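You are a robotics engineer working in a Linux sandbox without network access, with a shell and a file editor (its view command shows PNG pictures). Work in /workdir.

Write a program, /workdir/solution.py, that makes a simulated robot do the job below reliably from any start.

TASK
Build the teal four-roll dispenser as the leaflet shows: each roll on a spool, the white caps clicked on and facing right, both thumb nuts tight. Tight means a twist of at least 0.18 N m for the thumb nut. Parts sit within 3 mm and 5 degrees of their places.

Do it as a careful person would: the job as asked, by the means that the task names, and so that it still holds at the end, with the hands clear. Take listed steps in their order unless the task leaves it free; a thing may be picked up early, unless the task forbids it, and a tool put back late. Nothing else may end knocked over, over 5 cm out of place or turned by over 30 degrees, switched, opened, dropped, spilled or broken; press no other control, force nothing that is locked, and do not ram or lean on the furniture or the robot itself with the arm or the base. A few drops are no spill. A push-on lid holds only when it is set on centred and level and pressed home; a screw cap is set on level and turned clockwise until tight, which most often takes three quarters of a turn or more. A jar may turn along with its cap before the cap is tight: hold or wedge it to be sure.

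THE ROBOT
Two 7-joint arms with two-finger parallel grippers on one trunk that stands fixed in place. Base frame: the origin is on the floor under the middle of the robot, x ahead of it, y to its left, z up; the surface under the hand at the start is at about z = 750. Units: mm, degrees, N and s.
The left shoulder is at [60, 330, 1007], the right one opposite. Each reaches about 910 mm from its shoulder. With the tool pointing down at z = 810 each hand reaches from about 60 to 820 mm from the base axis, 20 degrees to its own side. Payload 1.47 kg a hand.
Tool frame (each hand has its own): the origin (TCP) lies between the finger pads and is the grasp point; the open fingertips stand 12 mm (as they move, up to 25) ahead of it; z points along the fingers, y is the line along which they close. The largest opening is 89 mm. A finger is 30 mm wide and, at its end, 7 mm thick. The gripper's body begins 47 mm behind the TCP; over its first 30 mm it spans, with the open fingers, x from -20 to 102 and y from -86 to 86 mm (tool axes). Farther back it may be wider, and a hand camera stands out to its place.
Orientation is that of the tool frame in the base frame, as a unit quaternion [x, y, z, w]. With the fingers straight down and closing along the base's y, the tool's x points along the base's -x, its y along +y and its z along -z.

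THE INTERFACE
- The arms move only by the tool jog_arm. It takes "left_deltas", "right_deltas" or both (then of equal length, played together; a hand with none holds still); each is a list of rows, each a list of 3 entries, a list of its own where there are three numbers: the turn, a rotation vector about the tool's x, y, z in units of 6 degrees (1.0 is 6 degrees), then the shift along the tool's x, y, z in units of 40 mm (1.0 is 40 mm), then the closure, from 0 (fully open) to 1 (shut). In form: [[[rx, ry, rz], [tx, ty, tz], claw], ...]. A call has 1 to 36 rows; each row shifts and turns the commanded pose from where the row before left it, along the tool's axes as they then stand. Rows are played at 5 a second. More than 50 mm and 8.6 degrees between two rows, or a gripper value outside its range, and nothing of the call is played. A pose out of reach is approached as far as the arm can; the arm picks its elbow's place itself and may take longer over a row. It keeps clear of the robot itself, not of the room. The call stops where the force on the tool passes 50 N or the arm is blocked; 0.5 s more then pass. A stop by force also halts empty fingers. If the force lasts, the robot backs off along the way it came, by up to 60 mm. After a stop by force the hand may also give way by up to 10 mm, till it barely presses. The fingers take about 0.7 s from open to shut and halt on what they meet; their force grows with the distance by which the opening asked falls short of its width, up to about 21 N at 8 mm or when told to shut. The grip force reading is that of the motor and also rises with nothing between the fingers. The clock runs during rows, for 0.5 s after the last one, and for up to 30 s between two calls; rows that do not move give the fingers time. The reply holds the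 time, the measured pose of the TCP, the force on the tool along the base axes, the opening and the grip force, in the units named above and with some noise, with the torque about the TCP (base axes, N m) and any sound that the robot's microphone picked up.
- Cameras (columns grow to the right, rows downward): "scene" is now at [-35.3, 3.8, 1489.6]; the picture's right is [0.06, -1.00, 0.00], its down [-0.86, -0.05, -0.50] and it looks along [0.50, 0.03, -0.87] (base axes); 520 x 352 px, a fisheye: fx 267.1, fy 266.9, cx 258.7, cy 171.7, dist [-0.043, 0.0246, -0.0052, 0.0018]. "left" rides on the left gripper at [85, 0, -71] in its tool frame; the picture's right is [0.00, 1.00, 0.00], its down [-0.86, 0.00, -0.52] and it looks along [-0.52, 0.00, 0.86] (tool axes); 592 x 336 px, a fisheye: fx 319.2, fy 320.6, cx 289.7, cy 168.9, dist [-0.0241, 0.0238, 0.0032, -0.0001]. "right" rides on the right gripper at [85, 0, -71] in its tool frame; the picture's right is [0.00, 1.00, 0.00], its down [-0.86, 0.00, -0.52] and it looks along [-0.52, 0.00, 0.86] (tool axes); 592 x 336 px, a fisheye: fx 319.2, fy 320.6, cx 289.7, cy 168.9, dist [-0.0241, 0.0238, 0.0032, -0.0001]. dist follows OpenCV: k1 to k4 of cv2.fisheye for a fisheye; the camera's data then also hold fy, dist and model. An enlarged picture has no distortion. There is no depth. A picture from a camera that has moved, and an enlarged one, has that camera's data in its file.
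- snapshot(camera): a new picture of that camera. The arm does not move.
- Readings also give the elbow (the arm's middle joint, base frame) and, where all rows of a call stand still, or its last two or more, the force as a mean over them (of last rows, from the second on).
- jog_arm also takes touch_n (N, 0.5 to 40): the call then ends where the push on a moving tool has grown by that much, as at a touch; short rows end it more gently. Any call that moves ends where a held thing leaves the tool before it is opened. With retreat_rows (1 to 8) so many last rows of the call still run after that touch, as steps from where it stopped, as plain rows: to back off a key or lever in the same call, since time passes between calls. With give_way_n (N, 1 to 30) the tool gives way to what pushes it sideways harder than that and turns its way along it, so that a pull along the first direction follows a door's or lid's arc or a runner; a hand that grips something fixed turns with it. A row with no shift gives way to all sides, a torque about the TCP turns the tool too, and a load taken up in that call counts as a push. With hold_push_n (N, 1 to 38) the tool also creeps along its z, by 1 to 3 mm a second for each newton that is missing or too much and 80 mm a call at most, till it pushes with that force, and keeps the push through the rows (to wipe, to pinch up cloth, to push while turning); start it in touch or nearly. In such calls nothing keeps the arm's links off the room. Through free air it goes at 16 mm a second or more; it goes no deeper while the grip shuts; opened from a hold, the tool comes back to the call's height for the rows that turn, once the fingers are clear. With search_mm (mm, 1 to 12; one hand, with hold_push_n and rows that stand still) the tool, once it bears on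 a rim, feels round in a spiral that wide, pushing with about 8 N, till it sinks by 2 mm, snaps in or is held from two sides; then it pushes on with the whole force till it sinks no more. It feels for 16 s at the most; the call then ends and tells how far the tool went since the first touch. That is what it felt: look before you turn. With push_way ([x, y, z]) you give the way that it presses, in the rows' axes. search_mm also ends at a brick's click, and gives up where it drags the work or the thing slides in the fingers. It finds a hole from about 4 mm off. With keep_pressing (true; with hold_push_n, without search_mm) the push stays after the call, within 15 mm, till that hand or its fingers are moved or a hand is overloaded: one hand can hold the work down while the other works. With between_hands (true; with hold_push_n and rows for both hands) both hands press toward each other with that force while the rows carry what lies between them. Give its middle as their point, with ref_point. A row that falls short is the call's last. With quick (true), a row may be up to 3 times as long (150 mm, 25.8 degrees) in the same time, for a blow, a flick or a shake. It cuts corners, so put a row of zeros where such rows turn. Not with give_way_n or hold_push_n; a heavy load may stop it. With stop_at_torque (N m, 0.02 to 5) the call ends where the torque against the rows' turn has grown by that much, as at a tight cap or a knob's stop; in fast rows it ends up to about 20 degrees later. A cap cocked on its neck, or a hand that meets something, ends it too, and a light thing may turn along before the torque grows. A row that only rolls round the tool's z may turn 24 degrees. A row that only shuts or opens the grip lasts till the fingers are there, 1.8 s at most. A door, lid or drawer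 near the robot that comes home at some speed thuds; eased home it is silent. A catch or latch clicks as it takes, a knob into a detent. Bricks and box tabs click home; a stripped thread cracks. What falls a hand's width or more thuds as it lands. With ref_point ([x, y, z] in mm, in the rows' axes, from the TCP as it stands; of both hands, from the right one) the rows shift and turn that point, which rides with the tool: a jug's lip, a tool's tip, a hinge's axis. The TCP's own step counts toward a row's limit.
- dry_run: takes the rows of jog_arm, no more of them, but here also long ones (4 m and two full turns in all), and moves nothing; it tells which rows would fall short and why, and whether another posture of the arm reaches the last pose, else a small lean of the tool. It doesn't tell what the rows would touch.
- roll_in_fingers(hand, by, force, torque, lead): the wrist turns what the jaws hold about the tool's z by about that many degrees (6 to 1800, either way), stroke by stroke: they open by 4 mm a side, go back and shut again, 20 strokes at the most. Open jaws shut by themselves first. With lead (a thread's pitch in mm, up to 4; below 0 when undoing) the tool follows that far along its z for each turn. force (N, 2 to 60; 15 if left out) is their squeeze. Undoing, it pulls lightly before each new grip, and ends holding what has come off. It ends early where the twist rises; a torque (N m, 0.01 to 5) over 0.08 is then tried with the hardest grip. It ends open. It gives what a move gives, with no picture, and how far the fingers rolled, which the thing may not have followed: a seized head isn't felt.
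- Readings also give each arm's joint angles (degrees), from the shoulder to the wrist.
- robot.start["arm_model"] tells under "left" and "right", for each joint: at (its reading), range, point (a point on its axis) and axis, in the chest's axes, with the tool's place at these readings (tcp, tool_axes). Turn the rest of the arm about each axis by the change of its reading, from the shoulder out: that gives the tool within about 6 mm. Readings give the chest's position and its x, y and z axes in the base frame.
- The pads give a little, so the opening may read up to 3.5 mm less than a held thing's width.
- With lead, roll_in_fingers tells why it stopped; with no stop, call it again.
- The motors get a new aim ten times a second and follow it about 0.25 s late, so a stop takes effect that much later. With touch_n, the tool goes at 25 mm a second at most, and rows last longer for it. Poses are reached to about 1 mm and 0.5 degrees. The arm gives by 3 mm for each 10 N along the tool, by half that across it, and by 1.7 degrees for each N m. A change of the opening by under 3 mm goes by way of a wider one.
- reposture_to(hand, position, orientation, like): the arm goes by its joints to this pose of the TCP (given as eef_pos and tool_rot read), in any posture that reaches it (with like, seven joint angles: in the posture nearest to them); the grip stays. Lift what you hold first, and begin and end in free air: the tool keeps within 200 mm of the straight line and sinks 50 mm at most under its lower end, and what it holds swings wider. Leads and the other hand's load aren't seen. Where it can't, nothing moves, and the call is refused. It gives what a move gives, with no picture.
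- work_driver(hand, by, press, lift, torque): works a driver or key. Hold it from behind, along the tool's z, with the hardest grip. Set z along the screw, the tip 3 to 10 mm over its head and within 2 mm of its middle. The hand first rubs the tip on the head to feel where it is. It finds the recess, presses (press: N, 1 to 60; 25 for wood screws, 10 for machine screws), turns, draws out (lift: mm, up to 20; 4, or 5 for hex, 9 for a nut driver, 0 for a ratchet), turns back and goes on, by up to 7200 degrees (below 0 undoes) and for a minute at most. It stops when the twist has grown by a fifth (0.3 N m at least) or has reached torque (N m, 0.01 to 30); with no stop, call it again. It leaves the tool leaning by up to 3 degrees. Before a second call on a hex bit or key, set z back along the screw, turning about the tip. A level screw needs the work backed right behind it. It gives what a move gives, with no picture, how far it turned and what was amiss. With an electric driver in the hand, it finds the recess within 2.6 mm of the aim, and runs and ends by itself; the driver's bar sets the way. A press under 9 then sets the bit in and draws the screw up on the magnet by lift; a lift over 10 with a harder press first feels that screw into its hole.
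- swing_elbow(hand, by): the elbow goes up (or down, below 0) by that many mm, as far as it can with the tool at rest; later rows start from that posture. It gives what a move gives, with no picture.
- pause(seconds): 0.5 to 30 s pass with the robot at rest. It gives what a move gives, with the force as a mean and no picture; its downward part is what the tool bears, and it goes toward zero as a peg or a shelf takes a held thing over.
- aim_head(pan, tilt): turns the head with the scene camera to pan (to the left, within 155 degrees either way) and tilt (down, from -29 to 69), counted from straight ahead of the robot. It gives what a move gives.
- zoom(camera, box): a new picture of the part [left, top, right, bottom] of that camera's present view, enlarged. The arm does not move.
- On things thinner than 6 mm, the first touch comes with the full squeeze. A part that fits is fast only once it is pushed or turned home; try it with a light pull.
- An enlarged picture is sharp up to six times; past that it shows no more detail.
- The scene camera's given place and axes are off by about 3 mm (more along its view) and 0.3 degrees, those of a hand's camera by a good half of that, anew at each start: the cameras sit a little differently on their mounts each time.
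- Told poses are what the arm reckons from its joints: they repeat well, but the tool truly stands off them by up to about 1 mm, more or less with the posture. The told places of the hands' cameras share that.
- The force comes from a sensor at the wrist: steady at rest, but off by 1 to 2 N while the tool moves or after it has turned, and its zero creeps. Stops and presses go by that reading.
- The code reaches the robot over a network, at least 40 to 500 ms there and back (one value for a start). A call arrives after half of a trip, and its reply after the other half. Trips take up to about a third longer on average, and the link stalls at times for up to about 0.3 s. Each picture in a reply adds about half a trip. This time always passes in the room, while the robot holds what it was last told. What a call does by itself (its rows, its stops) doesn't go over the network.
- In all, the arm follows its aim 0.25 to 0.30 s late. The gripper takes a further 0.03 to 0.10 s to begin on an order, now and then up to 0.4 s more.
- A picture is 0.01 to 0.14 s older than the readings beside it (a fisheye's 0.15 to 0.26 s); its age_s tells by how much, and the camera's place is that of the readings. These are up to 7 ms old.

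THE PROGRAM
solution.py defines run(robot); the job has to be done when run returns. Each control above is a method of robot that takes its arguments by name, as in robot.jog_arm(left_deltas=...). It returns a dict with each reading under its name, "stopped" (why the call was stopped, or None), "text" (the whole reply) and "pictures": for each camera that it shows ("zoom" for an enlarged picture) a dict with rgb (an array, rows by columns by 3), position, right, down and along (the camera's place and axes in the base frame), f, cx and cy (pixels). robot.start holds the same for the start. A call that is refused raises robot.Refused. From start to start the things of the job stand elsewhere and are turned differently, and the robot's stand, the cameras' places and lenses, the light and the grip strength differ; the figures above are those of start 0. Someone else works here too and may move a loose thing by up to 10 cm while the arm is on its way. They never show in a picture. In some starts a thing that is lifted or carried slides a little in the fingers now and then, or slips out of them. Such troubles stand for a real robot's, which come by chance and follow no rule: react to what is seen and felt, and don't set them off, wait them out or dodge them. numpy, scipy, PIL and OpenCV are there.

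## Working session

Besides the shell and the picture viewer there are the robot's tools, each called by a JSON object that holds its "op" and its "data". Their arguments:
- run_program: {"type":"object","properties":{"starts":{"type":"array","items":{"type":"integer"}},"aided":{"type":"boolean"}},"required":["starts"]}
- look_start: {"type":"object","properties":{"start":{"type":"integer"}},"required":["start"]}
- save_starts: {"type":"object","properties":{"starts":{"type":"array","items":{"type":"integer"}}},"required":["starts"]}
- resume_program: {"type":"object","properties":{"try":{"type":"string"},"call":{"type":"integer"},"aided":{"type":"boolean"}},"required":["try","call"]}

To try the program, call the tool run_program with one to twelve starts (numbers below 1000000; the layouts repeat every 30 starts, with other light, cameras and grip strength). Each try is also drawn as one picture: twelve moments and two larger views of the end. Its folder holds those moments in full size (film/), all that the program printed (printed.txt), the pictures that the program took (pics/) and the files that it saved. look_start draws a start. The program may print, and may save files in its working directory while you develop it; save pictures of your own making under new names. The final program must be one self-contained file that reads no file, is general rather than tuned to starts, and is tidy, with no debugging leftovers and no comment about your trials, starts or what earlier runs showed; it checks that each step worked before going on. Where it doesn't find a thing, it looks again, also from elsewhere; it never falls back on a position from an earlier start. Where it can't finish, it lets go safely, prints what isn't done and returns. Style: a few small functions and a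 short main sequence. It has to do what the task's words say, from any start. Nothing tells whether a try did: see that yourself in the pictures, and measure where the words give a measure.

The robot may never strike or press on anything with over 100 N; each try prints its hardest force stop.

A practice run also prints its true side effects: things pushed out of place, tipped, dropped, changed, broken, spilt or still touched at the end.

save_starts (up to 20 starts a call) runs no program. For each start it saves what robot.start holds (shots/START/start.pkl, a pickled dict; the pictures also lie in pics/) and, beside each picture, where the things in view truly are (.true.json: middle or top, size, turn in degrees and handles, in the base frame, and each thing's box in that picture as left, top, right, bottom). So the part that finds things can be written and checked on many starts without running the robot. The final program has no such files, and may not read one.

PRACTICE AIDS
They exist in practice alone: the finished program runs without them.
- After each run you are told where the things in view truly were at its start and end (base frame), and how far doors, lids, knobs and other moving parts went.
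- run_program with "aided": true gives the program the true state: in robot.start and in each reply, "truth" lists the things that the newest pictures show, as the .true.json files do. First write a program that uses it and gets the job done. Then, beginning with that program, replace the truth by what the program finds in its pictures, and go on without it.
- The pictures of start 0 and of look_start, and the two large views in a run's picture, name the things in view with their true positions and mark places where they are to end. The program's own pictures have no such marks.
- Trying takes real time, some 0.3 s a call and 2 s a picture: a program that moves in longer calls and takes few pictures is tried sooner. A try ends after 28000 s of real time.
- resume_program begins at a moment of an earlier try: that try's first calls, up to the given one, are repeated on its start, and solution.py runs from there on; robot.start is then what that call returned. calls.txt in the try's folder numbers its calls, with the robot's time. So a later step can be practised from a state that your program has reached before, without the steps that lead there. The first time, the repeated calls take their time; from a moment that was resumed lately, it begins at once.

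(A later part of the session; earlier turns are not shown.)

{"op": "run_program", "data": {"starts": [33,48]}}

```text
start 33: the program ran to its end; ended at 1215 s after 626 calls; force stops 0; side effects: none; picture: runs/041_start33/film.png
truly, at the start (base frame, mm): reel support middle [762.0, -122.0, 785.0], turned 180.0 degrees; reel support middle [720.0, -122.0, 785.0], turned 180.0 degrees; reel support middle [678.0, -122.0, 785.0], turned 180.0 degrees; tape spool middle [640.0, 133.0, 771.0], turned 180.0 degrees; orange tape roll middle [682.0, 53.0, 759.0], turned -180.0 degrees; tape spool middle [570.0, 133.0, 771.0], turned 180.0 degrees; green tape roll middle [333.0, 127.0, 759.0], turned 6.0 degrees; tape spool middle [500.0, 133.0, 771.0], turned 180.0 degrees; cream tape roll middle [759.0, 163.0, 759.0], turned -17.0 degrees; tape spool middle [430.0, 133.0, 771.0], turned 180.0 degrees; blue tape roll middle [776.0, 46.0, 759.0], turned -148.0 degrees; tear plate middle [535.0, 61.0, 764.0], turned 180.0 degrees; spool cap middle [323.0, 43.0, 765.0], turned 180.0 degrees; spool cap middle [323.0, -27.0, 765.0], turned 180.0 degrees; spool cap middle [323.0, -97.0, 765.0], turned 180.0 degrees; spool cap middle [323.0, -167.0, 765.0], turned 180.0 degrees
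truly, at the end (base frame, mm): reel support middle [492.0, -108.0, 787.0], turned -180.0 degrees; reel support middle [577.0, -108.0, 787.0], turned -180.0 degrees; reel support middle [534.0, -108.0, 787.0], turned -180.0 degrees; tape spool middle [603.0, -108.0, 806.0], turned 90.0 degrees; orange tape roll middle [598.0, -107.0, 805.0], turned -90.0 degrees; tape spool middle [518.0, -108.0, 806.0], turned 90.0 degrees; green tape roll middle [556.0, -108.0, 805.0], turned 90.0 degrees; tape spool middle [474.0, -108.0, 806.0], turned 90.0 degrees; cream tape roll middle [513.0, -107.0, 805.0], turned -90.0 degrees; tape spool middle [561.0, -108.0, 806.0], turned -90.0 degrees; blue tape roll middle [469.0, -107.0, 805.0], turned -79.0 degrees; tear plate middle [534.0, -8.0, 807.0], turned -180.0 degrees; spool cap middle [459.0, -108.0, 806.0], turned 90.0 degrees; spool cap middle [546.0, -108.0, 806.0], turned -90.0 degrees; spool cap middle [503.0, -108.0, 806.0], turned -90.0 degrees; spool cap middle [588.0, -107.0, 806.0], turned -90.0 degrees
The dispenser is built.

start 48: the program ran to its end; ended at 1390 s after 713 calls; force stops 0; side effects: none; picture: runs/041_start48/film.png
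truly, at the start (base frame, mm): reel support middle [762.0, -172.0, 785.0], turned 180.0 degrees; reel support middle [720.0, -172.0, 785.0], turned 180.0 degrees; reel support middle [678.0, -172.0, 785.0], turned 180.0 degrees; tape spool middle [640.0, 83.0, 771.0], turned 180.0 degrees; orange tape roll middle [699.0, -82.0, 759.0], turned -180.0 degrees; tape spool middle [570.0, 83.0, 771.0], turned -180.0 degrees; green tape roll middle [324.0, 111.0, 759.0], turned 38.0 degrees; tape spool middle [500.0, 83.0, 771.0], turned -180.0 degrees; cream tape roll middle [801.0, 81.0, 759.0], turned 79.0 degrees; tape spool middle [430.0, 83.0, 771.0], turned -180.0 degrees; blue tape roll middle [789.0, -71.0, 759.0], turned 116.0 degrees; tear plate middle [535.0, 11.0, 764.0], turned 180.0 degrees; spool cap middle [323.0, -7.0, 765.0], turned -180.0 degrees; spool cap middle [323.0, -77.0, 765.0], turned 180.0 degrees; spool cap middle [323.0, -147.0, 765.0], turned 180.0 degrees; spool cap middle [323.0, -253.0, 760.0], turned -14.0 degrees
truly, at the end (base frame, mm): reel support middle [536.0, -159.0, 787.0], turned -180.0 degrees; reel support middle [579.0, -158.0, 787.0], turned -180.0 degrees; reel support middle [493.0, -158.0, 787.0], turned -179.0 degrees; tape spool middle [605.0, -158.0, 806.0], turned 90.0 degrees; orange tape roll middle [600.0, -158.0, 805.0], turned 90.0 degrees; tape spool middle [520.0, -158.0, 806.0], turned 90.0 degrees; green tape roll middle [558.0, -158.0, 805.0], turned -90.0 degrees; tape spool middle [477.0, -158.0, 806.0], turned 90.0 degrees; cream tape roll middle [515.0, -158.0, 805.0], turned 91.0 degrees; tape spool middle [563.0, -158.0, 806.0], turned 90.0 degrees; blue tape roll middle [472.0, -159.0,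 805.0], turned 91.0 degrees; tear plate middle [534.0, -59.0, 807.0], turned -180.0 degrees; spool cap middle [546.0, -158.0, 806.0], turned 90.0 degrees; spool cap middle [505.0, -158.0, 806.0], turned -89.0 degrees; spool cap middle [590.0, -158.0, 806.0], turned -89.0 degrees; spool cap middle [461.0, -159.0, 806.0], turned -90.0 degrees
support 2: it slipped out of the fingers
support 2: stopped (right hand): the held thing left the tool; the commanded pose is now the measured one
hanging the green reel: it does not sit right
The dispenser is built.
```

```bash
cd /workdir; tail -n 30 runs/041*/printed.txt
```

```text
==> runs/041_start33/printed.txt <==
The dispenser is built.

==> runs/041_start48/printed.txt <==
support 2: it slipped out of the fingers
support 2: stopped (right hand): the held thing left the tool; the commanded pose is now the measured one
hanging the green reel: it does not sit right
The dispenser is built.
```

```bash
cd /workdir && ls && wc -l src/*.py && ls runs | tail -8 && cmp solution.py finals/v1.py && echo same
```

```text
__pycache__
dev
finals
pics
runs
shots
solution.py
src
src_031
src_036
start0
  154 src/a_geom.py
  227 src/b_kit.py
  242 src/c_vision.py
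  203 src/d_arm.py
  455 src/e_bench.py
  118 src/f_job.py
 1399 total
038_start11
038_start14
039_start1
039_start16
040_start1
040_start26
041_start33
041_start48
same
```

```bash
cd /workdir && cat src/a_geom.py src/b_kit.py src/c_vision.py
```

```text
"""Builds the four-roll tape dispenser.

The head camera finds the kit by matching models of its parts to the picture. A hand camera looks again
before each grasp, lines the held part up with its seat and checks it there. Units: mm, degrees, N.
"""
import itertools
import re
from dataclasses import dataclass, field, replace
from functools import cache, cached_property
from operator import itemgetter

import cv2
import numpy as np
from scipy.spatial import ConvexHull, KDTree
from scipy.spatial.transform import Rotation

TABLE = 750.0
TRUNK = 150  # the hands stay ahead of this x
WALL = -460  # and left of this y
X, Y, Z = np.eye(3)
inv, norm, first = np.linalg.inv, np.linalg.norm, itemgetter(0)


class Trouble(Exception):
    """A step did not work."""


# ---------------------------------------------------------------- poses (4 x 4)

def shift(*position):
    pose = np.eye(4)
    pose[:3, 3] = np.ravel(position)
    return pose


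def turn(rotvec):
    pose = np.eye(4)
    pose[:3, :3] = cv2.Rodrigues(np.radians(rotvec))[0]
    return pose


def raised(pose, height):
    return shift(height * Z) @ pose


def apply(pose, points):
    return points @ pose[:3, :3].T + pose[:3, 3]


def nudged(pose, step):
    """The pose shifted by step[:3] and turned about its own origin by step[3:]."""
    return shift(pose[:3, 3] + step[:3]) @ turn(step[3:]) @ shift(-pose[:3, 3]) @ pose


def offset(start, end):
    """The step that nudges one pose into another."""
    rotation = Rotation.from_matrix(end[:3, :3] @ start[:3, :3].T)
    return np.r_[end[:3, 3] - start[:3, 3], rotation.as_rotvec(degrees=True)]


def near(one, other, distance, angle=360):
    step = offset(one, other)
    return norm(step[:3]) < distance and norm(step[3:]) < angle


def unit(vectors):
    return vectors / (norm(vectors, axis=-1, keepdims=True) + 1e-9)


def thinned(rows, count):
    return rows[np.random.default_rng(0).permutation(len(rows))[:count]]


# ---------------------------------------------------------------- shapes

def box(xs, ys, zs):
    """All points with these coordinates: the corners of a box, or a grid."""
    return np.stack(np.meshgrid(xs, ys, zs, indexing="ij"), -1).reshape(-1, 3).astype(float)


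def disc(radius, low, high, x=0, y=0):
    angles = np.linspace(0, 2 * np.pi, 48 if radius > 15 else 24, endpoint=False)
    return np.array([[x + radius * np.cos(a), y + radius * np.sin(a), z] for a in angles for z in (low, high)])


def peg(radius, foot, tip, chamfer):
    return np.vstack([disc(radius, foot, tip - np.sign(tip - foot) * chamfer), disc(radius - chamfer, foot, tip)])


def hull_edges(hull, spacing):
    """Samples along the edges of a convex hull: point, direction and the two face normals."""
    rows = []
    for face, corner in itertools.product(range(len(hull.simplices)), range(3)):
        other = hull.neighbors[face, corner]
        normals = hull.equations[[face, other], :3]
        if other > face and normals[0] @ normals[1] < 0.9999:
            a, b = hull.points[np.delete(hull.simplices[face], corner)]
            count = max(1, round(norm(b - a) / spacing))
            rows += [[a + (b - a) * (k + 0.5) / count, unit(b - a), *normals] for k in range(count)]
    return np.array(rows)


def within(hulls, points, margin=0):
    inside = np.zeros(points.shape[:-1], bool)
    for planes in hulls:
        inside |= (points @ planes[:, :-1].T + planes[:, -1]).max(-1) < margin
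    return inside


class Shape:
    """Convex solids less convex holes."""

    def __init__(self, solids, holes=(), spacing=2.0):
        hulls = [ConvexHull(corners) for corners in (*solids, *holes)]
        planes = [np.unique(hull.equations.round(5), axis=0) for hull in hulls]
        self.solids, self.holes = planes[:len(solids)], planes[len(solids):]
        corners = np.vstack(solids)
        self.radius = norm(corners, axis=1).max()

        edges = np.vstack([hull_edges(hull, spacing) for hull in hulls])
        point, along, normal = edges[:, None, 0], edges[:, None, 1], edges[:, None, 2]
        angle = np.radians(np.arange(5, 360, 10))[:, None]
        filled = self.contains(point + 0.2 * (np.cos(angle) * normal + np.sin(angle) * np.cross(along, normal)))
        outside = filled.any(1) & ~filled.all(1)
        self.edges, self.sharp = edges[outside], abs(filled[outside].mean(1) - 0.5) > 0.09

        spans = zip(corners.min(0) + 0.5, corners.max(0) - 0.5)
        grid = box(*(np.linspace(low, high, 2 + int((high - low) / spacing / 3)) for low, high in spans))
        self.inside = grid[self.contains(grid)]
        cloud = np.vstack([self.edges[self.sharp, 0], self.edges[:, 0], self.inside])
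        self.cloud = cloud[np.unique(cloud // (2 * spacing), axis=0, return_index=True)[1]]

    def contains(self, points):
        return within(self.solids, points) & ~within(self.holes, points)

    def hides(self, points, eye):
        """Which of the points the shape hides from the eye."""
        hidden = np.zeros(len(points), bool)
        for planes in self.solids:
            height = points @ planes[:, :3].T + planes[:, 3] + 0.1
            rate = (eye - points) @ planes[:, :3].T + 1e-9
            enter = np.where(rate < 0, -height / rate, 0).max(1).clip(0)
            leave = np.where(rate > 0, -height / rate, 1).min(1).clip(None, 1)
            hit = leave > enter
            share = (enter + (leave - enter) * np.arange(1, 8)[:, None] / 8)[:, hit, None]
            hidden[hit] |= ~within(self.holes, points[hit] + share * (eye - points[hit])).all(0)
        return hidden

    def outline(self, eye):
        """Points and directions of the creases and of the silhouette."""
        facing = np.einsum("nk,njk->nj", eye - self.edges[:, 0], self.edges[:, 2:]) > 0
        return self.edges[self.sharp | (facing[:, 0] != facing[:, 1]), :2]


# ---------------------------------------------------------------- the kit

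LEVEL = (20, 20, 0.4, 0.1, 0.1, 20)  # how far a pose may be off: along x, y, z and about them
LOOSE = (20, 20, 3, 6, 6, 20)
STILL = (1, 1, 1, 1, 1, 1)
HELD = (10, 10, 1.5, 3, 3, 15)  # with the fingers closing along z


def fingertip(opening):
    """How far the fingertips stand ahead of the TCP."""
    return np.sqrt(55 ** 2 - (opening / 2 - 9) ** 2) - 30


@dataclass
class Hold:
    """A place at which the fingers can close across a part."""
    width: float
    pose: np.ndarray  # in the part's frame, the fingers closing along its y
    depth: float = 0  # how far below it the fingers may reach
    pitches: tuple = ()  # of the fingers, for mounting the part; above 0 the camera's side is up
    cost: float = 0
    rights: bool = True  # whether a fallen part can be set upright by it

    def tool(self, pitch, aside, overlap):
        return self.pose @ turn(180 * X) @ turn(pitch * Y) @ shift(aside, 0, overlap - fingertip(self.width))

    def for_mounting(self):
        """Tool poses in the part's frame, each with its cost."""
        for pitch in self.pitches:
            aside, slope = 8 * np.clip(pitch / 15, -1, 1), np.radians(abs(pitch))
            overlap = np.clip((self.depth - (16 - abs(aside)) * np.sin(slope)) / np.cos(slope), 1.5, 18)
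            yield self.tool(pitch, aside, overlap), self.cost + abs(pitch) / 8

    def from_all_sides(self):
        """The same for a fallen part: the more upright it can be set down, the better."""
        for pitch, (aside, overlap) in itertools.product(range(-165, 195, 15), ((0, 9), (-9, 3), (9, 3))):
            if self.rights:
                yield self.tool(pitch, aside, overlap), self.cost + max(abs(pitch - 10) - 40, 0) / 2 - overlap / 2


def tilts(*angles, axes=(Y,)):
    return tuple(angle * unit(axis) for angle in angles for axis in axes)


@dataclass(eq=False)
class Kind:
    name: str
    shape: Shape
    colour: tuple  # logs of red and blue over green, and of green over the picture's median
    spins: tuple = (0, 180)  # turns about its z that leave it the same
    rests: tuple = (0 * Y,)  # the tilts in which it may lie, the usual ones first
    leans: tuple = tilts(40, 75, 115, 150, 180)  # rarer ones, against other things
    perch: float = 0  # how high over the table it usually lies
    holds: tuple = ()
    entry: float = 0  # how deep it goes into its seat
    drop: float = 0  # how far short of its seat it may be let go
    proud: float = 0  # how far short of its seat it stays until it is fastened

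    @property
    def spread(self):
        return LOOSE if self.holds else LEVEL

    @property
    def hover(self):
        """The height over its seat at which it is lined up."""
        return max(self.entry + 12, 35)


def horn(x, foot, shoulder, top):
    """The solid and the notch of a support for the reels."""
    xs = (x - 6.95, x + 6.95)
    solid = np.vstack([box(xs, (-24.8, 24.8), np.unique([foot, shoulder])), box(xs, (-13.8, 13.8), top)])
    funnel = np.vstack([box(xs, (-4.8, 4.8), top - 7.5), box(xs, (-8.1, 8.1), top)])
    return [solid], [funnel, box(xs, (-4.8, 4.8), (top - 15.5, top))]


def base_shape():
    solids = [box((-96.8, 96.8), (-38.2, 111.4), (0, 20)), box((-96.8, 96.8), (88.6, 111.4), (20, 55))]
    solids += [disc(2.9, 55, 69, x, 100) for x in (-70, 70)]
    holes = [box((x - 7.4, x + 7.4), (-25.35, 25.35), (6, 20)) for x in (-43, 0, 43)]
    for solid, notch in (horn(x, 20, 20, 67.8) for x in (-86, 86)):
        solids, holes = solids + solid, holes + notch
    return Shape(solids, holes, 3)


def rack_shape(height, radius):
    return Shape([box((-125, 125), (-14, 14), (0, height))], [disc(radius, 4, height, x) for x in RACK_HOLES], 3)


def blade(half, ys, tip):
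    """A layer of a finger, with its rounded tip."""
    arc = 2.7 * (1 - np.array([[np.cos(a), np.sin(a)] for a in np.radians([0, 30, 60, 90])]))
    return np.vstack([box((-half, half), ys, -39)] + [box((x - half, half - x), ys, tip - z) for x, z in arc])


ROUND = tuple(range(0, 360, 15))
RACK_HOLES = (-105, -35, 35, 105)
WOOD = (0.2, -0.42, 0.2)
BASE = Kind("base", base_shape(), (-0.6, 0.05, -0.1), spins=(0,))
LEAFLET = Kind("leaflet", Shape([box((-214, 214), (-152, 152), (-1, 1))], spacing=6), (0, -0.03, 0.7), (0,), (60 * X,))
SPOOL_RACK = Kind("spool rack", rack_shape(12, 4.5), WOOD)
CAP_RACK = Kind("cap rack", rack_shape(15, 6.6), WOOD)
SUPPORT_RACK = Kind(
    "support rack", Shape([box((-60, 60), (-35, 35), (0, 11.8))],
                          [box((x - 7.9, x + 7.9), (-26.3, 26.3), (4, 11.8)) for x in (-42, 0, 42)], 3), WOOD)
PLATE_STAND = Kind(
    "plate stand", Shape([box((x - 5, x + 5), (-25, 25), (0, 12)) for x in (-45, 45)]
                         + [box((-40, 40), (-25, -15), (0, 4))], spacing=3), WOOD, spins=(0,))
SUPPORT = Kind(
    "support", Shape(*horn(0, -31, -17, 31)), (0, -0.03, -0.1), rests=(*tilts(0, 90, 30, 60, 120), 103 * X),
    holds=(Hold(14, shift(14 * Z) @ turn(90 * Z), 17, (-30, -15, 0, 15, 30)), Hold(46, shift(-2 * Z), cost=5),
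           Hold(36, shift(22 * Z), cost=25), Hold(62, turn(90 * X), cost=25),
           *(Hold(70, turn(angle * X) @ shift(4 * Z), cost=35) for angle in (122, -122))),
    leans=tilts(*range(20, 180, 22), axes=(X, X + Y, X - Y)) + tilts(150, 180), perch=4, entry=14, drop=4)
PLATE = Kind(
    "tear plate", Shape([box((-95, 95), (-12.6, 12.6), (-2, 2))], [disc(3.85, -2, 2, x) for x in (-70, 70)]),
    (0, -0.03, 0.5), rests=(*tilts(0, 15), 40 * X),
    holds=tuple(Hold(24, shift(x * X), depth, (0,), abs(x) / 5 + 7 - depth)
                for x in range(-75, 90, 15) for depth in (7, 3)),
    leans=tilts(7, 25, 35) + tilts(25, 60, 85, axes=(X, 4 * X + Y, 4 * X - Y)), perch=12, entry=14, drop=9)
NUT = Kind(
    "thumb nut", Shape([disc(12.8, -5, 5), disc(7, -10, -5)], [disc(3.05, -10, 5)], 1.5),
    (0.25, -1.1, 0), ROUND, tilts(0, 180, 90, 41),
    holds=(Hold(24.5, np.eye(4), 5, (0, 20, 40)),), entry=10, drop=7.5, proud=5.5)
SPOOL = Kind(
    "spool", Shape([disc(4, -20, -14), disc(24, -14, -10), disc(18.2, -10, 9.4)], [disc(6.15, -1, 9.4)]),
    (0, -0.03, -0.8), ROUND, tilts(0, 19, 107, 180, 60, 145),
    holds=(Hold(36.4, shift(Z), 8, (-30, -15, 0, 15, 30, 45)),), perch=6, entry=6, drop=2.5)
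CAP = Kind(
    "cap", Shape([peg(5.85, -2, -11, 1.5), disc(24, -2, 2), peg(4, 2, 8, 0.8)]),
    (0, -0.03, 0.7), ROUND, tilts(0, 23, 163, 180, 55, 130), tilts(40, 75, 95, 115, 148),
    holds=(Hold(48, np.eye(4), 4, (-15, 0, 15)), Hold(8, shift(5 * Z), 2.2, (0,), 10)),
    perch=6, entry=9, drop=6, proud=4)
ROLL = Shape([disc(29, -9.5, 9.5)], [disc(18.7, -9.5, 9.5)])
RIM = turn(90 * X) @ shift(21 * Z)  # of a roll that stands on edge
COLOURS = dict(orange=(0.55, -0.9, -0.1), green=(-0.6, -0.37, 0), cream=(0.06, -0.2, 0.6), blue=(-0.4, 0.5, -0.2))
ROLLS = [Kind(f"{name} roll", ROLL, colour, ROUND, tilts(0, 25, 55, 90), tilts(12, 40, 72), entry=19.4, drop=8,
              holds=(Hold(58, shift(Z), 7.5, (-30, -15, 0, 15, 30, 40, 50, 60)), Hold(19, RIM, cost=20)))
         for name, colour in COLOURS.items()]
REEL_HOLDS = (Hold(58, shift(-2 * Z), 8, (-40, -45)), Hold(27.4, RIM, cost=20),
              Hold(58, turn(90 * Y), 10, (-30, -15, 0, 15, 30), rights=False),
              Hold(58, turn(180 * Y), 9, (45, 55), rights=False))
REELS = [Kind(f"{name} reel", ROLL, colour, ROUND, tilts(0, 90, 20, 160, 55, 125), perch=6, holds=REEL_HOLDS,
              entry=30, drop=4) for name, colour in COLOURS.items()]
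FINGER = Kind("finger", Shape([blade(15, (0, 2), -1), blade(16, (2, 7.2), 0), blade(8, (7.2, 14), -9.5)]), (0, 0, -1.2))

SLOTS = [shift(x, 0, 37) for x in (43, 0, -43)]  # seats in the base's frame
RAIL = shift(0, 100, 57)
STUDS = [shift(x, 100, 69) for x in (70, -70)]
BAYS = [shift(x + 0.2, 0, 56.2) @ turn(-90 * Y) for x in (64.5, 21.5, -21.5, -64.5)]  # from the left, facing the rail
SOCKETS = [shift(x, 0, 26) for x in RACK_HOLES]  # of the spools, in their rack's frame
HUB = shift(-0.5 * Z)  # of a roll, in its spool's frame
BORE = shift(11.9 * Z)  # of a cap, in its roll's frame


@dataclass(eq=False)
class Thing:
    kind: Kind
    pose: np.ndarray = field(default_factory=lambda: np.eye(4))
    fittings: list = field(default_factory=list)  # the things mounted on it, posed in its frame
    strayed: bool = False  # whether it was found away from where it should be

    @property
    def place(self):
        return self.pose[:3, 3]

    def at(self, pose):
        return replace(self, pose=pose)

    def fitted(self):
        return [fitting.at(self.pose @ fitting.pose) for fitting in self.fittings]

    def pieces(self):
        yield self.kind, self.pose
        for fitting in self.fitted():
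            yield from fitting.pieces()

    def cloud(self):
        return np.vstack([apply(pose, kind.shape.cloud) for kind, pose in self.pieces()])

    def bottom(self):
        return self.cloud()[:, 2].min()

    def footing(self):
        """The point under it on the table, or on whatever taller it lies on."""
        return np.r_[self.place[:2], self.bottom() if self.bottom() > TABLE + 15 else TABLE]

    def resting(self, footing, *rests):
< truncated lines 343-364 >
...nd, pose in self.pieces()])
        return edges[visible(edges[:, 0], eye, [self, *others])].swapaxes(0, 1)


RACKED_SUPPORTS = Thing(replace(SUPPORT, rests=tilts(0), perch=0, holds=()), fittings=[
    Thing(SUPPORT, shift(-42 * X)), Thing(SUPPORT, shift(42 * X)), Thing(SUPPORT_RACK, shift(-35 * Z))])


def visible(points, eye, things):
    shown, rays = np.ones(len(points), bool), unit(points - eye)
    for kind, pose in (piece for thing in things for piece in thing.pieces()):
        sight = pose[:3, 3] - eye
        behind = shown & (sight @ sight - (rays @ sight) ** 2 < kind.shape.radius ** 2)
        if behind.any():
            shown[behind] = ~kind.shape.hides(apply(inv(pose), points[behind]), apply(inv(pose), eye))
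    return shown


# ---------------------------------------------------------------- seeing

SURE = 0.38  # the least score of a thing that is where it is expected
CERTAIN = 0.55  # and of one that turns up elsewhere


def camera_pose(picture):
    pose = shift(picture["position"])
    pose[:3, :3] = Rotation.from_matrix(np.array([picture[axis] for axis in ("right", "down", "along")]).T).as_matrix()
    return pose


def lattice(radius, spacing, heights=0):
    span = spacing * np.arange(-(radius // spacing), radius // spacing + 1)
    points = box(span, span, heights)
    return points[norm(points[:, :2], axis=1) <= radius]


class View:
    """An enlarged picture, and the means to match things to it."""

    def __init__(self, picture, correction, foreground=()):
        self.foreground, self.novel = foreground, 1
        self.pose = camera_pose(picture) @ correction
        self.eye = self.pose[:3, 3]
        self.focal = f = picture["f"]
        self.projection = np.array([[f, 0, picture["cx"]], [0, f, picture["cy"]], Z]) @ inv(self.pose)[:3]
        self.light = cv2.GaussianBlur(16 * np.sqrt(picture["rgb"].astype(np.float32) + 4), (0, 0), 0.8)
        red, green, blue = cv2.split(2 * np.log(self.light))
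        self.colours = np.dstack([red - green, blue - green, green - np.median(green)])
        self.edge_field, self.likeness = cache(self.edge_field), cache(self.likeness)

    def correction(self, seen, true):
        """The change to the camera's pose that would show a thing at its true place."""
        return inv(self.pose) @ true.pose @ inv(seen.pose) @ self.pose

    def pixels(self, points):
        scaled = apply(self.projection, points)
        return (scaled[..., :2] / scaled[..., 2:].clip(1)).astype(np.float32)

    def pixel_size(self, place):
        return norm(place - self.eye) / self.focal

    def shows(self, points):
        return (abs(self.pixels(points) - len(self.light) / 2) < len(self.light) / 2 - 5).all(-1)

    def sample(self, image, points, shifts):
        """The image's values at the points: a row for each shift."""
        u, v, w = (np.add.outer(np.float32(shifts @ row[:3]), np.float32(points @ row[:3] + row[3]))
                   for row in self.projection)
        return cv2.remap(image, u / w, v / w, cv2.INTER_LINEAR)

    def outline(self, thing, others):
        points, directions = thing.outline(self.eye, [*others, *self.foreground])
        shown = thinned(np.flatnonzero(self.shows(points)), 500)
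        return points[shown], directions[shown]

    def showing(self, thing, others):
        """Points in a thing that no other hides."""
        inside = apply(thing.pose, thinned(thing.kind.shape.inside, 50))
        return inside[visible(inside, self.eye, [*others, *self.foreground]) & self.shows(inside)]

    def whiteness(self, thing, others):
        columns, rows = self.pixels(self.showing(thing, others)).astype(int).T
        return (2 * self.colours[rows, columns, 2] + 0.3).clip(-1, 1)

    def edge_field(self, blur):
        """For each pixel the doubled angle of its edge, as a vector that is up to 1 long."""
        light = cv2.GaussianBlur(self.light, (0, 0), blur)
        dx, dy = (cv2.Sobel(light, -1, *order) / 8 for order in ((1, 0), (0, 1)))
        strength = (dx * dx + dy * dy).sum(2, keepdims=True) + 5 / (1 + blur ** 2)
        return np.float32(np.dstack([(dy * dy - dx * dx).sum(2), (-2 * dx * dy).sum(2)]) / strength)

    def likeness(self, colour):
        red, blue, brightness = cv2.split(self.colours - np.float32(colour))
        hue = np.hypot(red, blue) / np.float32(0.12 + 0.2 * norm(colour[:2]))
        return np.exp(-hue ** 2 / 2 - (brightness ** 2) ** 2)

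    @cached_property
    def table(self):
        """A mask of the table top: the hull of the largest wooden patch."""
        _, labels, stats, _ = cv2.connectedComponentsWithStats(cv2.erode(np.uint8(self.likeness(WOOD) > 0.35), None))
        patch = cv2.findNonZero(np.uint8(labels == np.r_[0, stats[1:, cv2.CC_STAT_AREA]].argmax()))
        return cv2.fillConvexPoly(np.zeros(labels.shape, np.float32), cv2.convexHull(patch), 1)

    def blot_out(self, image, thing):
        if self.shows(thing.cloud()).any():
            cv2.fillConvexPoly(image, np.int32(cv2.convexHull(self.pixels(thing.cloud()))), 0)

    def discount(self, backdrop):
        """Keeps searches away from what looks the same as in an earlier picture."""
        change = norm(cv2.blur(self.light - backdrop / np.median(backdrop / self.light), (3, 3)), axis=2)
        self.novel = cv2.dilate(np.float32(change > 14), None, iterations=3)

    def unexplained(self, colour, blur, known):
        """The edges, and the likeness to a colour, of what is on the table besides the known things."""
        wood = np.median(self.colours[self.table * self.likeness(WOOD) > 0.35], axis=0)
        red, blue, brightness = cv2.split(self.colours - wood)
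        bare = np.exp(-(red ** 2 + blue ** 2) / 0.12 ** 2 - (brightness.clip(0) / 0.35) ** 2)
        edged, tinted = self.table.clip(0.7), self.table.clip(0.15) * (1 - bare) ** 2 * self.novel
        for thing in (*known, *self.foreground):
            columns, rows = self.pixels(self.outline(thing, ())[0]).round().astype(int).T
            edged[rows, columns] = 0
            for kind, pose in thing.pieces():
                if kind.colour[:2] == colour[:2]:
                    self.blot_out(tinted, Thing(kind, pose))
        edged = cv2.erode(edged, None, iterations=round(1 + blur))
        return self.edge_field(blur) * edged[..., None], self.likeness(colour) * tinted

    def patchiness(self, tint, points):
        """How much more of the tint there is close round each point than farther off."""
        inner, outer = (cv2.blur(tint, (int(width / self.pixel_size(points.mean(0))),) * 2) for width in (45, 110))
        columns, rows = self.pixels(points).clip(0, len(tint) - 1).astype(int).T
        return (inner - 0.8 * outer)[rows, columns] * self.shows(points)

    def scores(self, thing, others, edges, tint, shifts):
        """How well outline and colour agree with the picture, for each shift of the thing."""
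        points, directions = (rows[:100 if len(shifts) > 1000 else None] for rows in self.outline(thing, others))
        inside = self.showing(thing, [*others, *thing.fitted()])
        if len(points) < 20:
            return np.zeros(len(shifts))
        u, v = unit(self.pixels(points + directions) - self.pixels(points)).T
        doubled = np.c_[u * u - v * v, 2 * u * v]
        weights = 1 - doubled @ doubled.mean(0)  # edges that run across most others count more
        along = self.sample(edges, points, shifts).reshape(len(shifts), -1) @ (doubled * weights[:, None]).ravel()
        alike = self.sample(tint, inside, shifts).mean(1) if len(inside) > 3 else 1
        return along / (weights.sum() + 2) * np.sqrt(np.clip(1.5 * alike, 0, 1))

    def score(self, thing, others, tint=None):
        tint = self.likeness(thing.kind.colour) if tint is None else tint
        return self.scores(thing, others, self.edge_field(0.5), tint, np.zeros((1, 3)))[0]

    def nearest_edges(self, points, directions, coarseness):
        """Points of an outline, the way across it, how far that way the picture has an edge, and its weight."""
        reach = 1.5 * np.clip(1.33 / self.pixel_size(points.mean(0)), 2, 5.3) ** coarseness
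        across = unit(np.cross(points - self.eye, directions))
        size = apply(inv(self.pose), points)[:, 2, None] / self.focal
        steps = np.arange(-int(2.5 * reach) - 3, int(2.5 * reach) + 4)
        line = points[:, None] + (across * size)[:, None] * steps[:, None]
        profile = sum(cv2.remap(self.light, self.pixels(line + aside[:, None]), None, cv2.INTER_LINEAR)
                      for aside in (directions * size, -directions * size)) / 2
        slope = norm(profile[:, 2:] - profile[:, :-2], axis=2) * self.shows(line[:, 1:-1])
        before, peak, after = slope[:, :-2], slope[:, 1:-1], slope[:, 2:]
        place = steps[2:-2] + (before - after) / 2 / np.minimum(before - 2 * peak + after, -1e-6)
        peak = np.where((peak >= before) & (peak > after) & (peak > 3), peak, 0)
        best = np.arange(len(points)), (peak.clip(0, 30) * np.exp(-(place / reach) ** 2 / 2)).argmax(1)
        weight = peak[best].clip(0, 20) / 20 / (1 + (place[best] / reach / 0.6) ** 2) / (3 * size[:, 0]) ** 2
        return points, across, place[best] * size[:, 0], weight


def fit(views, thing, others, spread, axes=np.eye(3)):
    """The thing, moved so that its outline lies on the pictures' edges. The spread is along the given axes."""
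    prior = np.kron(np.eye(2), axes) / spread
    prior, start = prior @ prior.T, thing.pose
    for coarseness in (1, 0.5, 0):
        outlines = [(view, *outline) for view in views if len((outline := view.outline(thing, others))[0]) >= 20]
        back = inv(thing.pose)
        for _ in range(4 if outlines else 0):
            moved = thing.pose @ back
            edges = [view.nearest_edges(apply(moved, points), directions @ moved[:3, :3].T, coarseness)
                     for view, points, directions in outlines]
            points, across, distance, weight = map(np.concatenate, zip(*edges))
            slopes = np.c_[across, np.radians(np.cross(points - thing.place, across))]
            step = np.linalg.solve(slopes.T * weight @ slopes + prior,
                                   slopes.T @ (weight * distance) - prior @ offset(start, thing.pose))
            thing = thing.at(nudged(thing.pose, step))
    return thing


def match(views, tints, thing, others, spread, axes=np.eye(3)):
    """The score of a thing once it is fitted, and the fitted thing. The views may disagree a little."""
    fits = [fit(views, thing, others, spread, axes)]
    if len(views) > 1:
        joint = fit(views, fits[0], others, spread, axes)
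        fits = [fit([view], joint, others, STILL) for view in views]
    return np.mean([view.score(it, others, tint) for view, tint, it in zip(views, tints, fits)]), fits[-1]


def reversed_reel(views, reel, others):
    """Whether the pictures show the dark spool where the white cap should be."""
    roll, (spool, cap) = Thing(reel.kind, reel.pose), reel.fitted()
    votes = np.hstack([view.whiteness(spool, [roll, cap, *others]) for view in views]
                      + [-view.whiteness(cap, [roll, spool, *others]) for view in views])
    return votes.sum() > 0.3 * len(votes) + 2


def likeliest(views, others, matches):
    """The best match among those that lie the way that accounts for the most edges."""
    edges = [score * sum(len(view.outline(thing, others)[0]) for view in views) ** 0.4 for score, thing in matches]
    axis = matches[np.argmax(edges)][1].pose[:3, 2]
    score, thing = max((it for it in matches if it[1].pose[:3, 2] @ axis > 0.7), key=first)
    if thing.kind in REELS and reversed_reel(views, thing, others):
        thing = thing.at(thing.pose @ turn(180 * X))
    return score, thing


def search(views, fields, guesses, shifts, others, count):
    """The most promising among the guesses at a thing's pose, with all the shifts tried."""
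    apart = min(norm(shifts, axis=1).max() / 6, 20)
    scores = sum(np.array([view.scores(guess, others, *field, shifts) for guess in guesses])
                 for view, field in zip(views, fields))
    for _ in range(count):
        guess, spot = np.unravel_index(scores.argmax(), scores.shape)
        yield guesses[guess].at(shift(shifts[spot]) @ guesses[guess].pose)
        scores[max(guess - 2, 0):guess + 3, norm(shifts - shifts[spot], axis=1) < apart] = -1


def find(views, thing, others, footing, radius):
    """The best score and match for a thing within a radius of a point. Several views tell its height too."""
    kind, size = thing.kind, views[0].pixel_size(footing)
    solid = len(views) > 1 and bool(kind.holds)
    shiny = solid and kind is NUT  # its highlights call for sharp edges and the right colour
    spacing = max(3 if solid else 2, kind.shape.radius / 30, radius / 100)
    fields = [view.unexplained(kind.colour, round(spacing / size / (3.5 if shiny else 2), 1), others) for view in views]
    tints, found = [tint.clip(0.4) if solid and not shiny else tint for _, tint in fields], []
    shifts = lattice(radius, spacing, range(-4, 76, 4) if solid else 0)
    if kind.holds:
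        patches = sum(view.patchiness(tint, footing + 10 * Z + shifts) for view, (_, tint) in zip(views, fields))
        shifts = shifts[np.argsort(-patches)[:3000]]
    for rarity, rests in enumerate([[tilt] for tilt in kind.rests] + ([kind.leans] if solid else [])):
        count = 2 if rarity and len(rests) == 1 else 6
        for guess in search(views, fields, list(thing.resting(footing, *rests)), shifts, (), count):
            guess = guess.surfaced(others, views[0].eye) if kind.holds and not solid else guess
            score, fitted = match(views, tints, guess, others, kind.spread)
            doubt = max(2 * fitted.overlap(others) - 0.3, 0) if solid else 0.03 * size * min(rarity, 2) ** 2
            found.append((score - doubt, fitted))
    if radius > 30 and not solid:
        best = max(found, key=first)
        return max(best, find(views, thing, others, best[1].footing(), 30), key=first)
    return likeliest(views, others, found)


def track(views, thing, others, spread, axes=np.eye(3), turns=(0,)):
    """The best score and match for a thing that may have slid a little square to the last of the axes."""
    tints = [view.likeness(thing.kind.colour).clip(0.4) for view in views]  # glare may hide the colour
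    fields = [(view.edge_field(round(0.8 / view.pixel_size(thing.place), 1)), tint) for view, tint in zip(views, tints)]
    guesses = [thing.at(nudged(thing.pose, np.r_[0 * Z, angle * axes[:, 2]])) for angle in turns]
    slid = [match(views, tints, guess, others, spread, axes)
            for guess in search(views, fields, guesses, lattice(15, 1.5) @ axes.T, others, 3)]
    edge_on = thing.kind is SUPPORT and len(views) == 1  # its depth and pitch hardly show
    score, unmoved = match(views, tints, thing, others, *([LEVEL] if edge_on else [spread, axes]))
    return max((score + (0.12 if edge_on else 0.02), unmoved), *slid, key=first)
```

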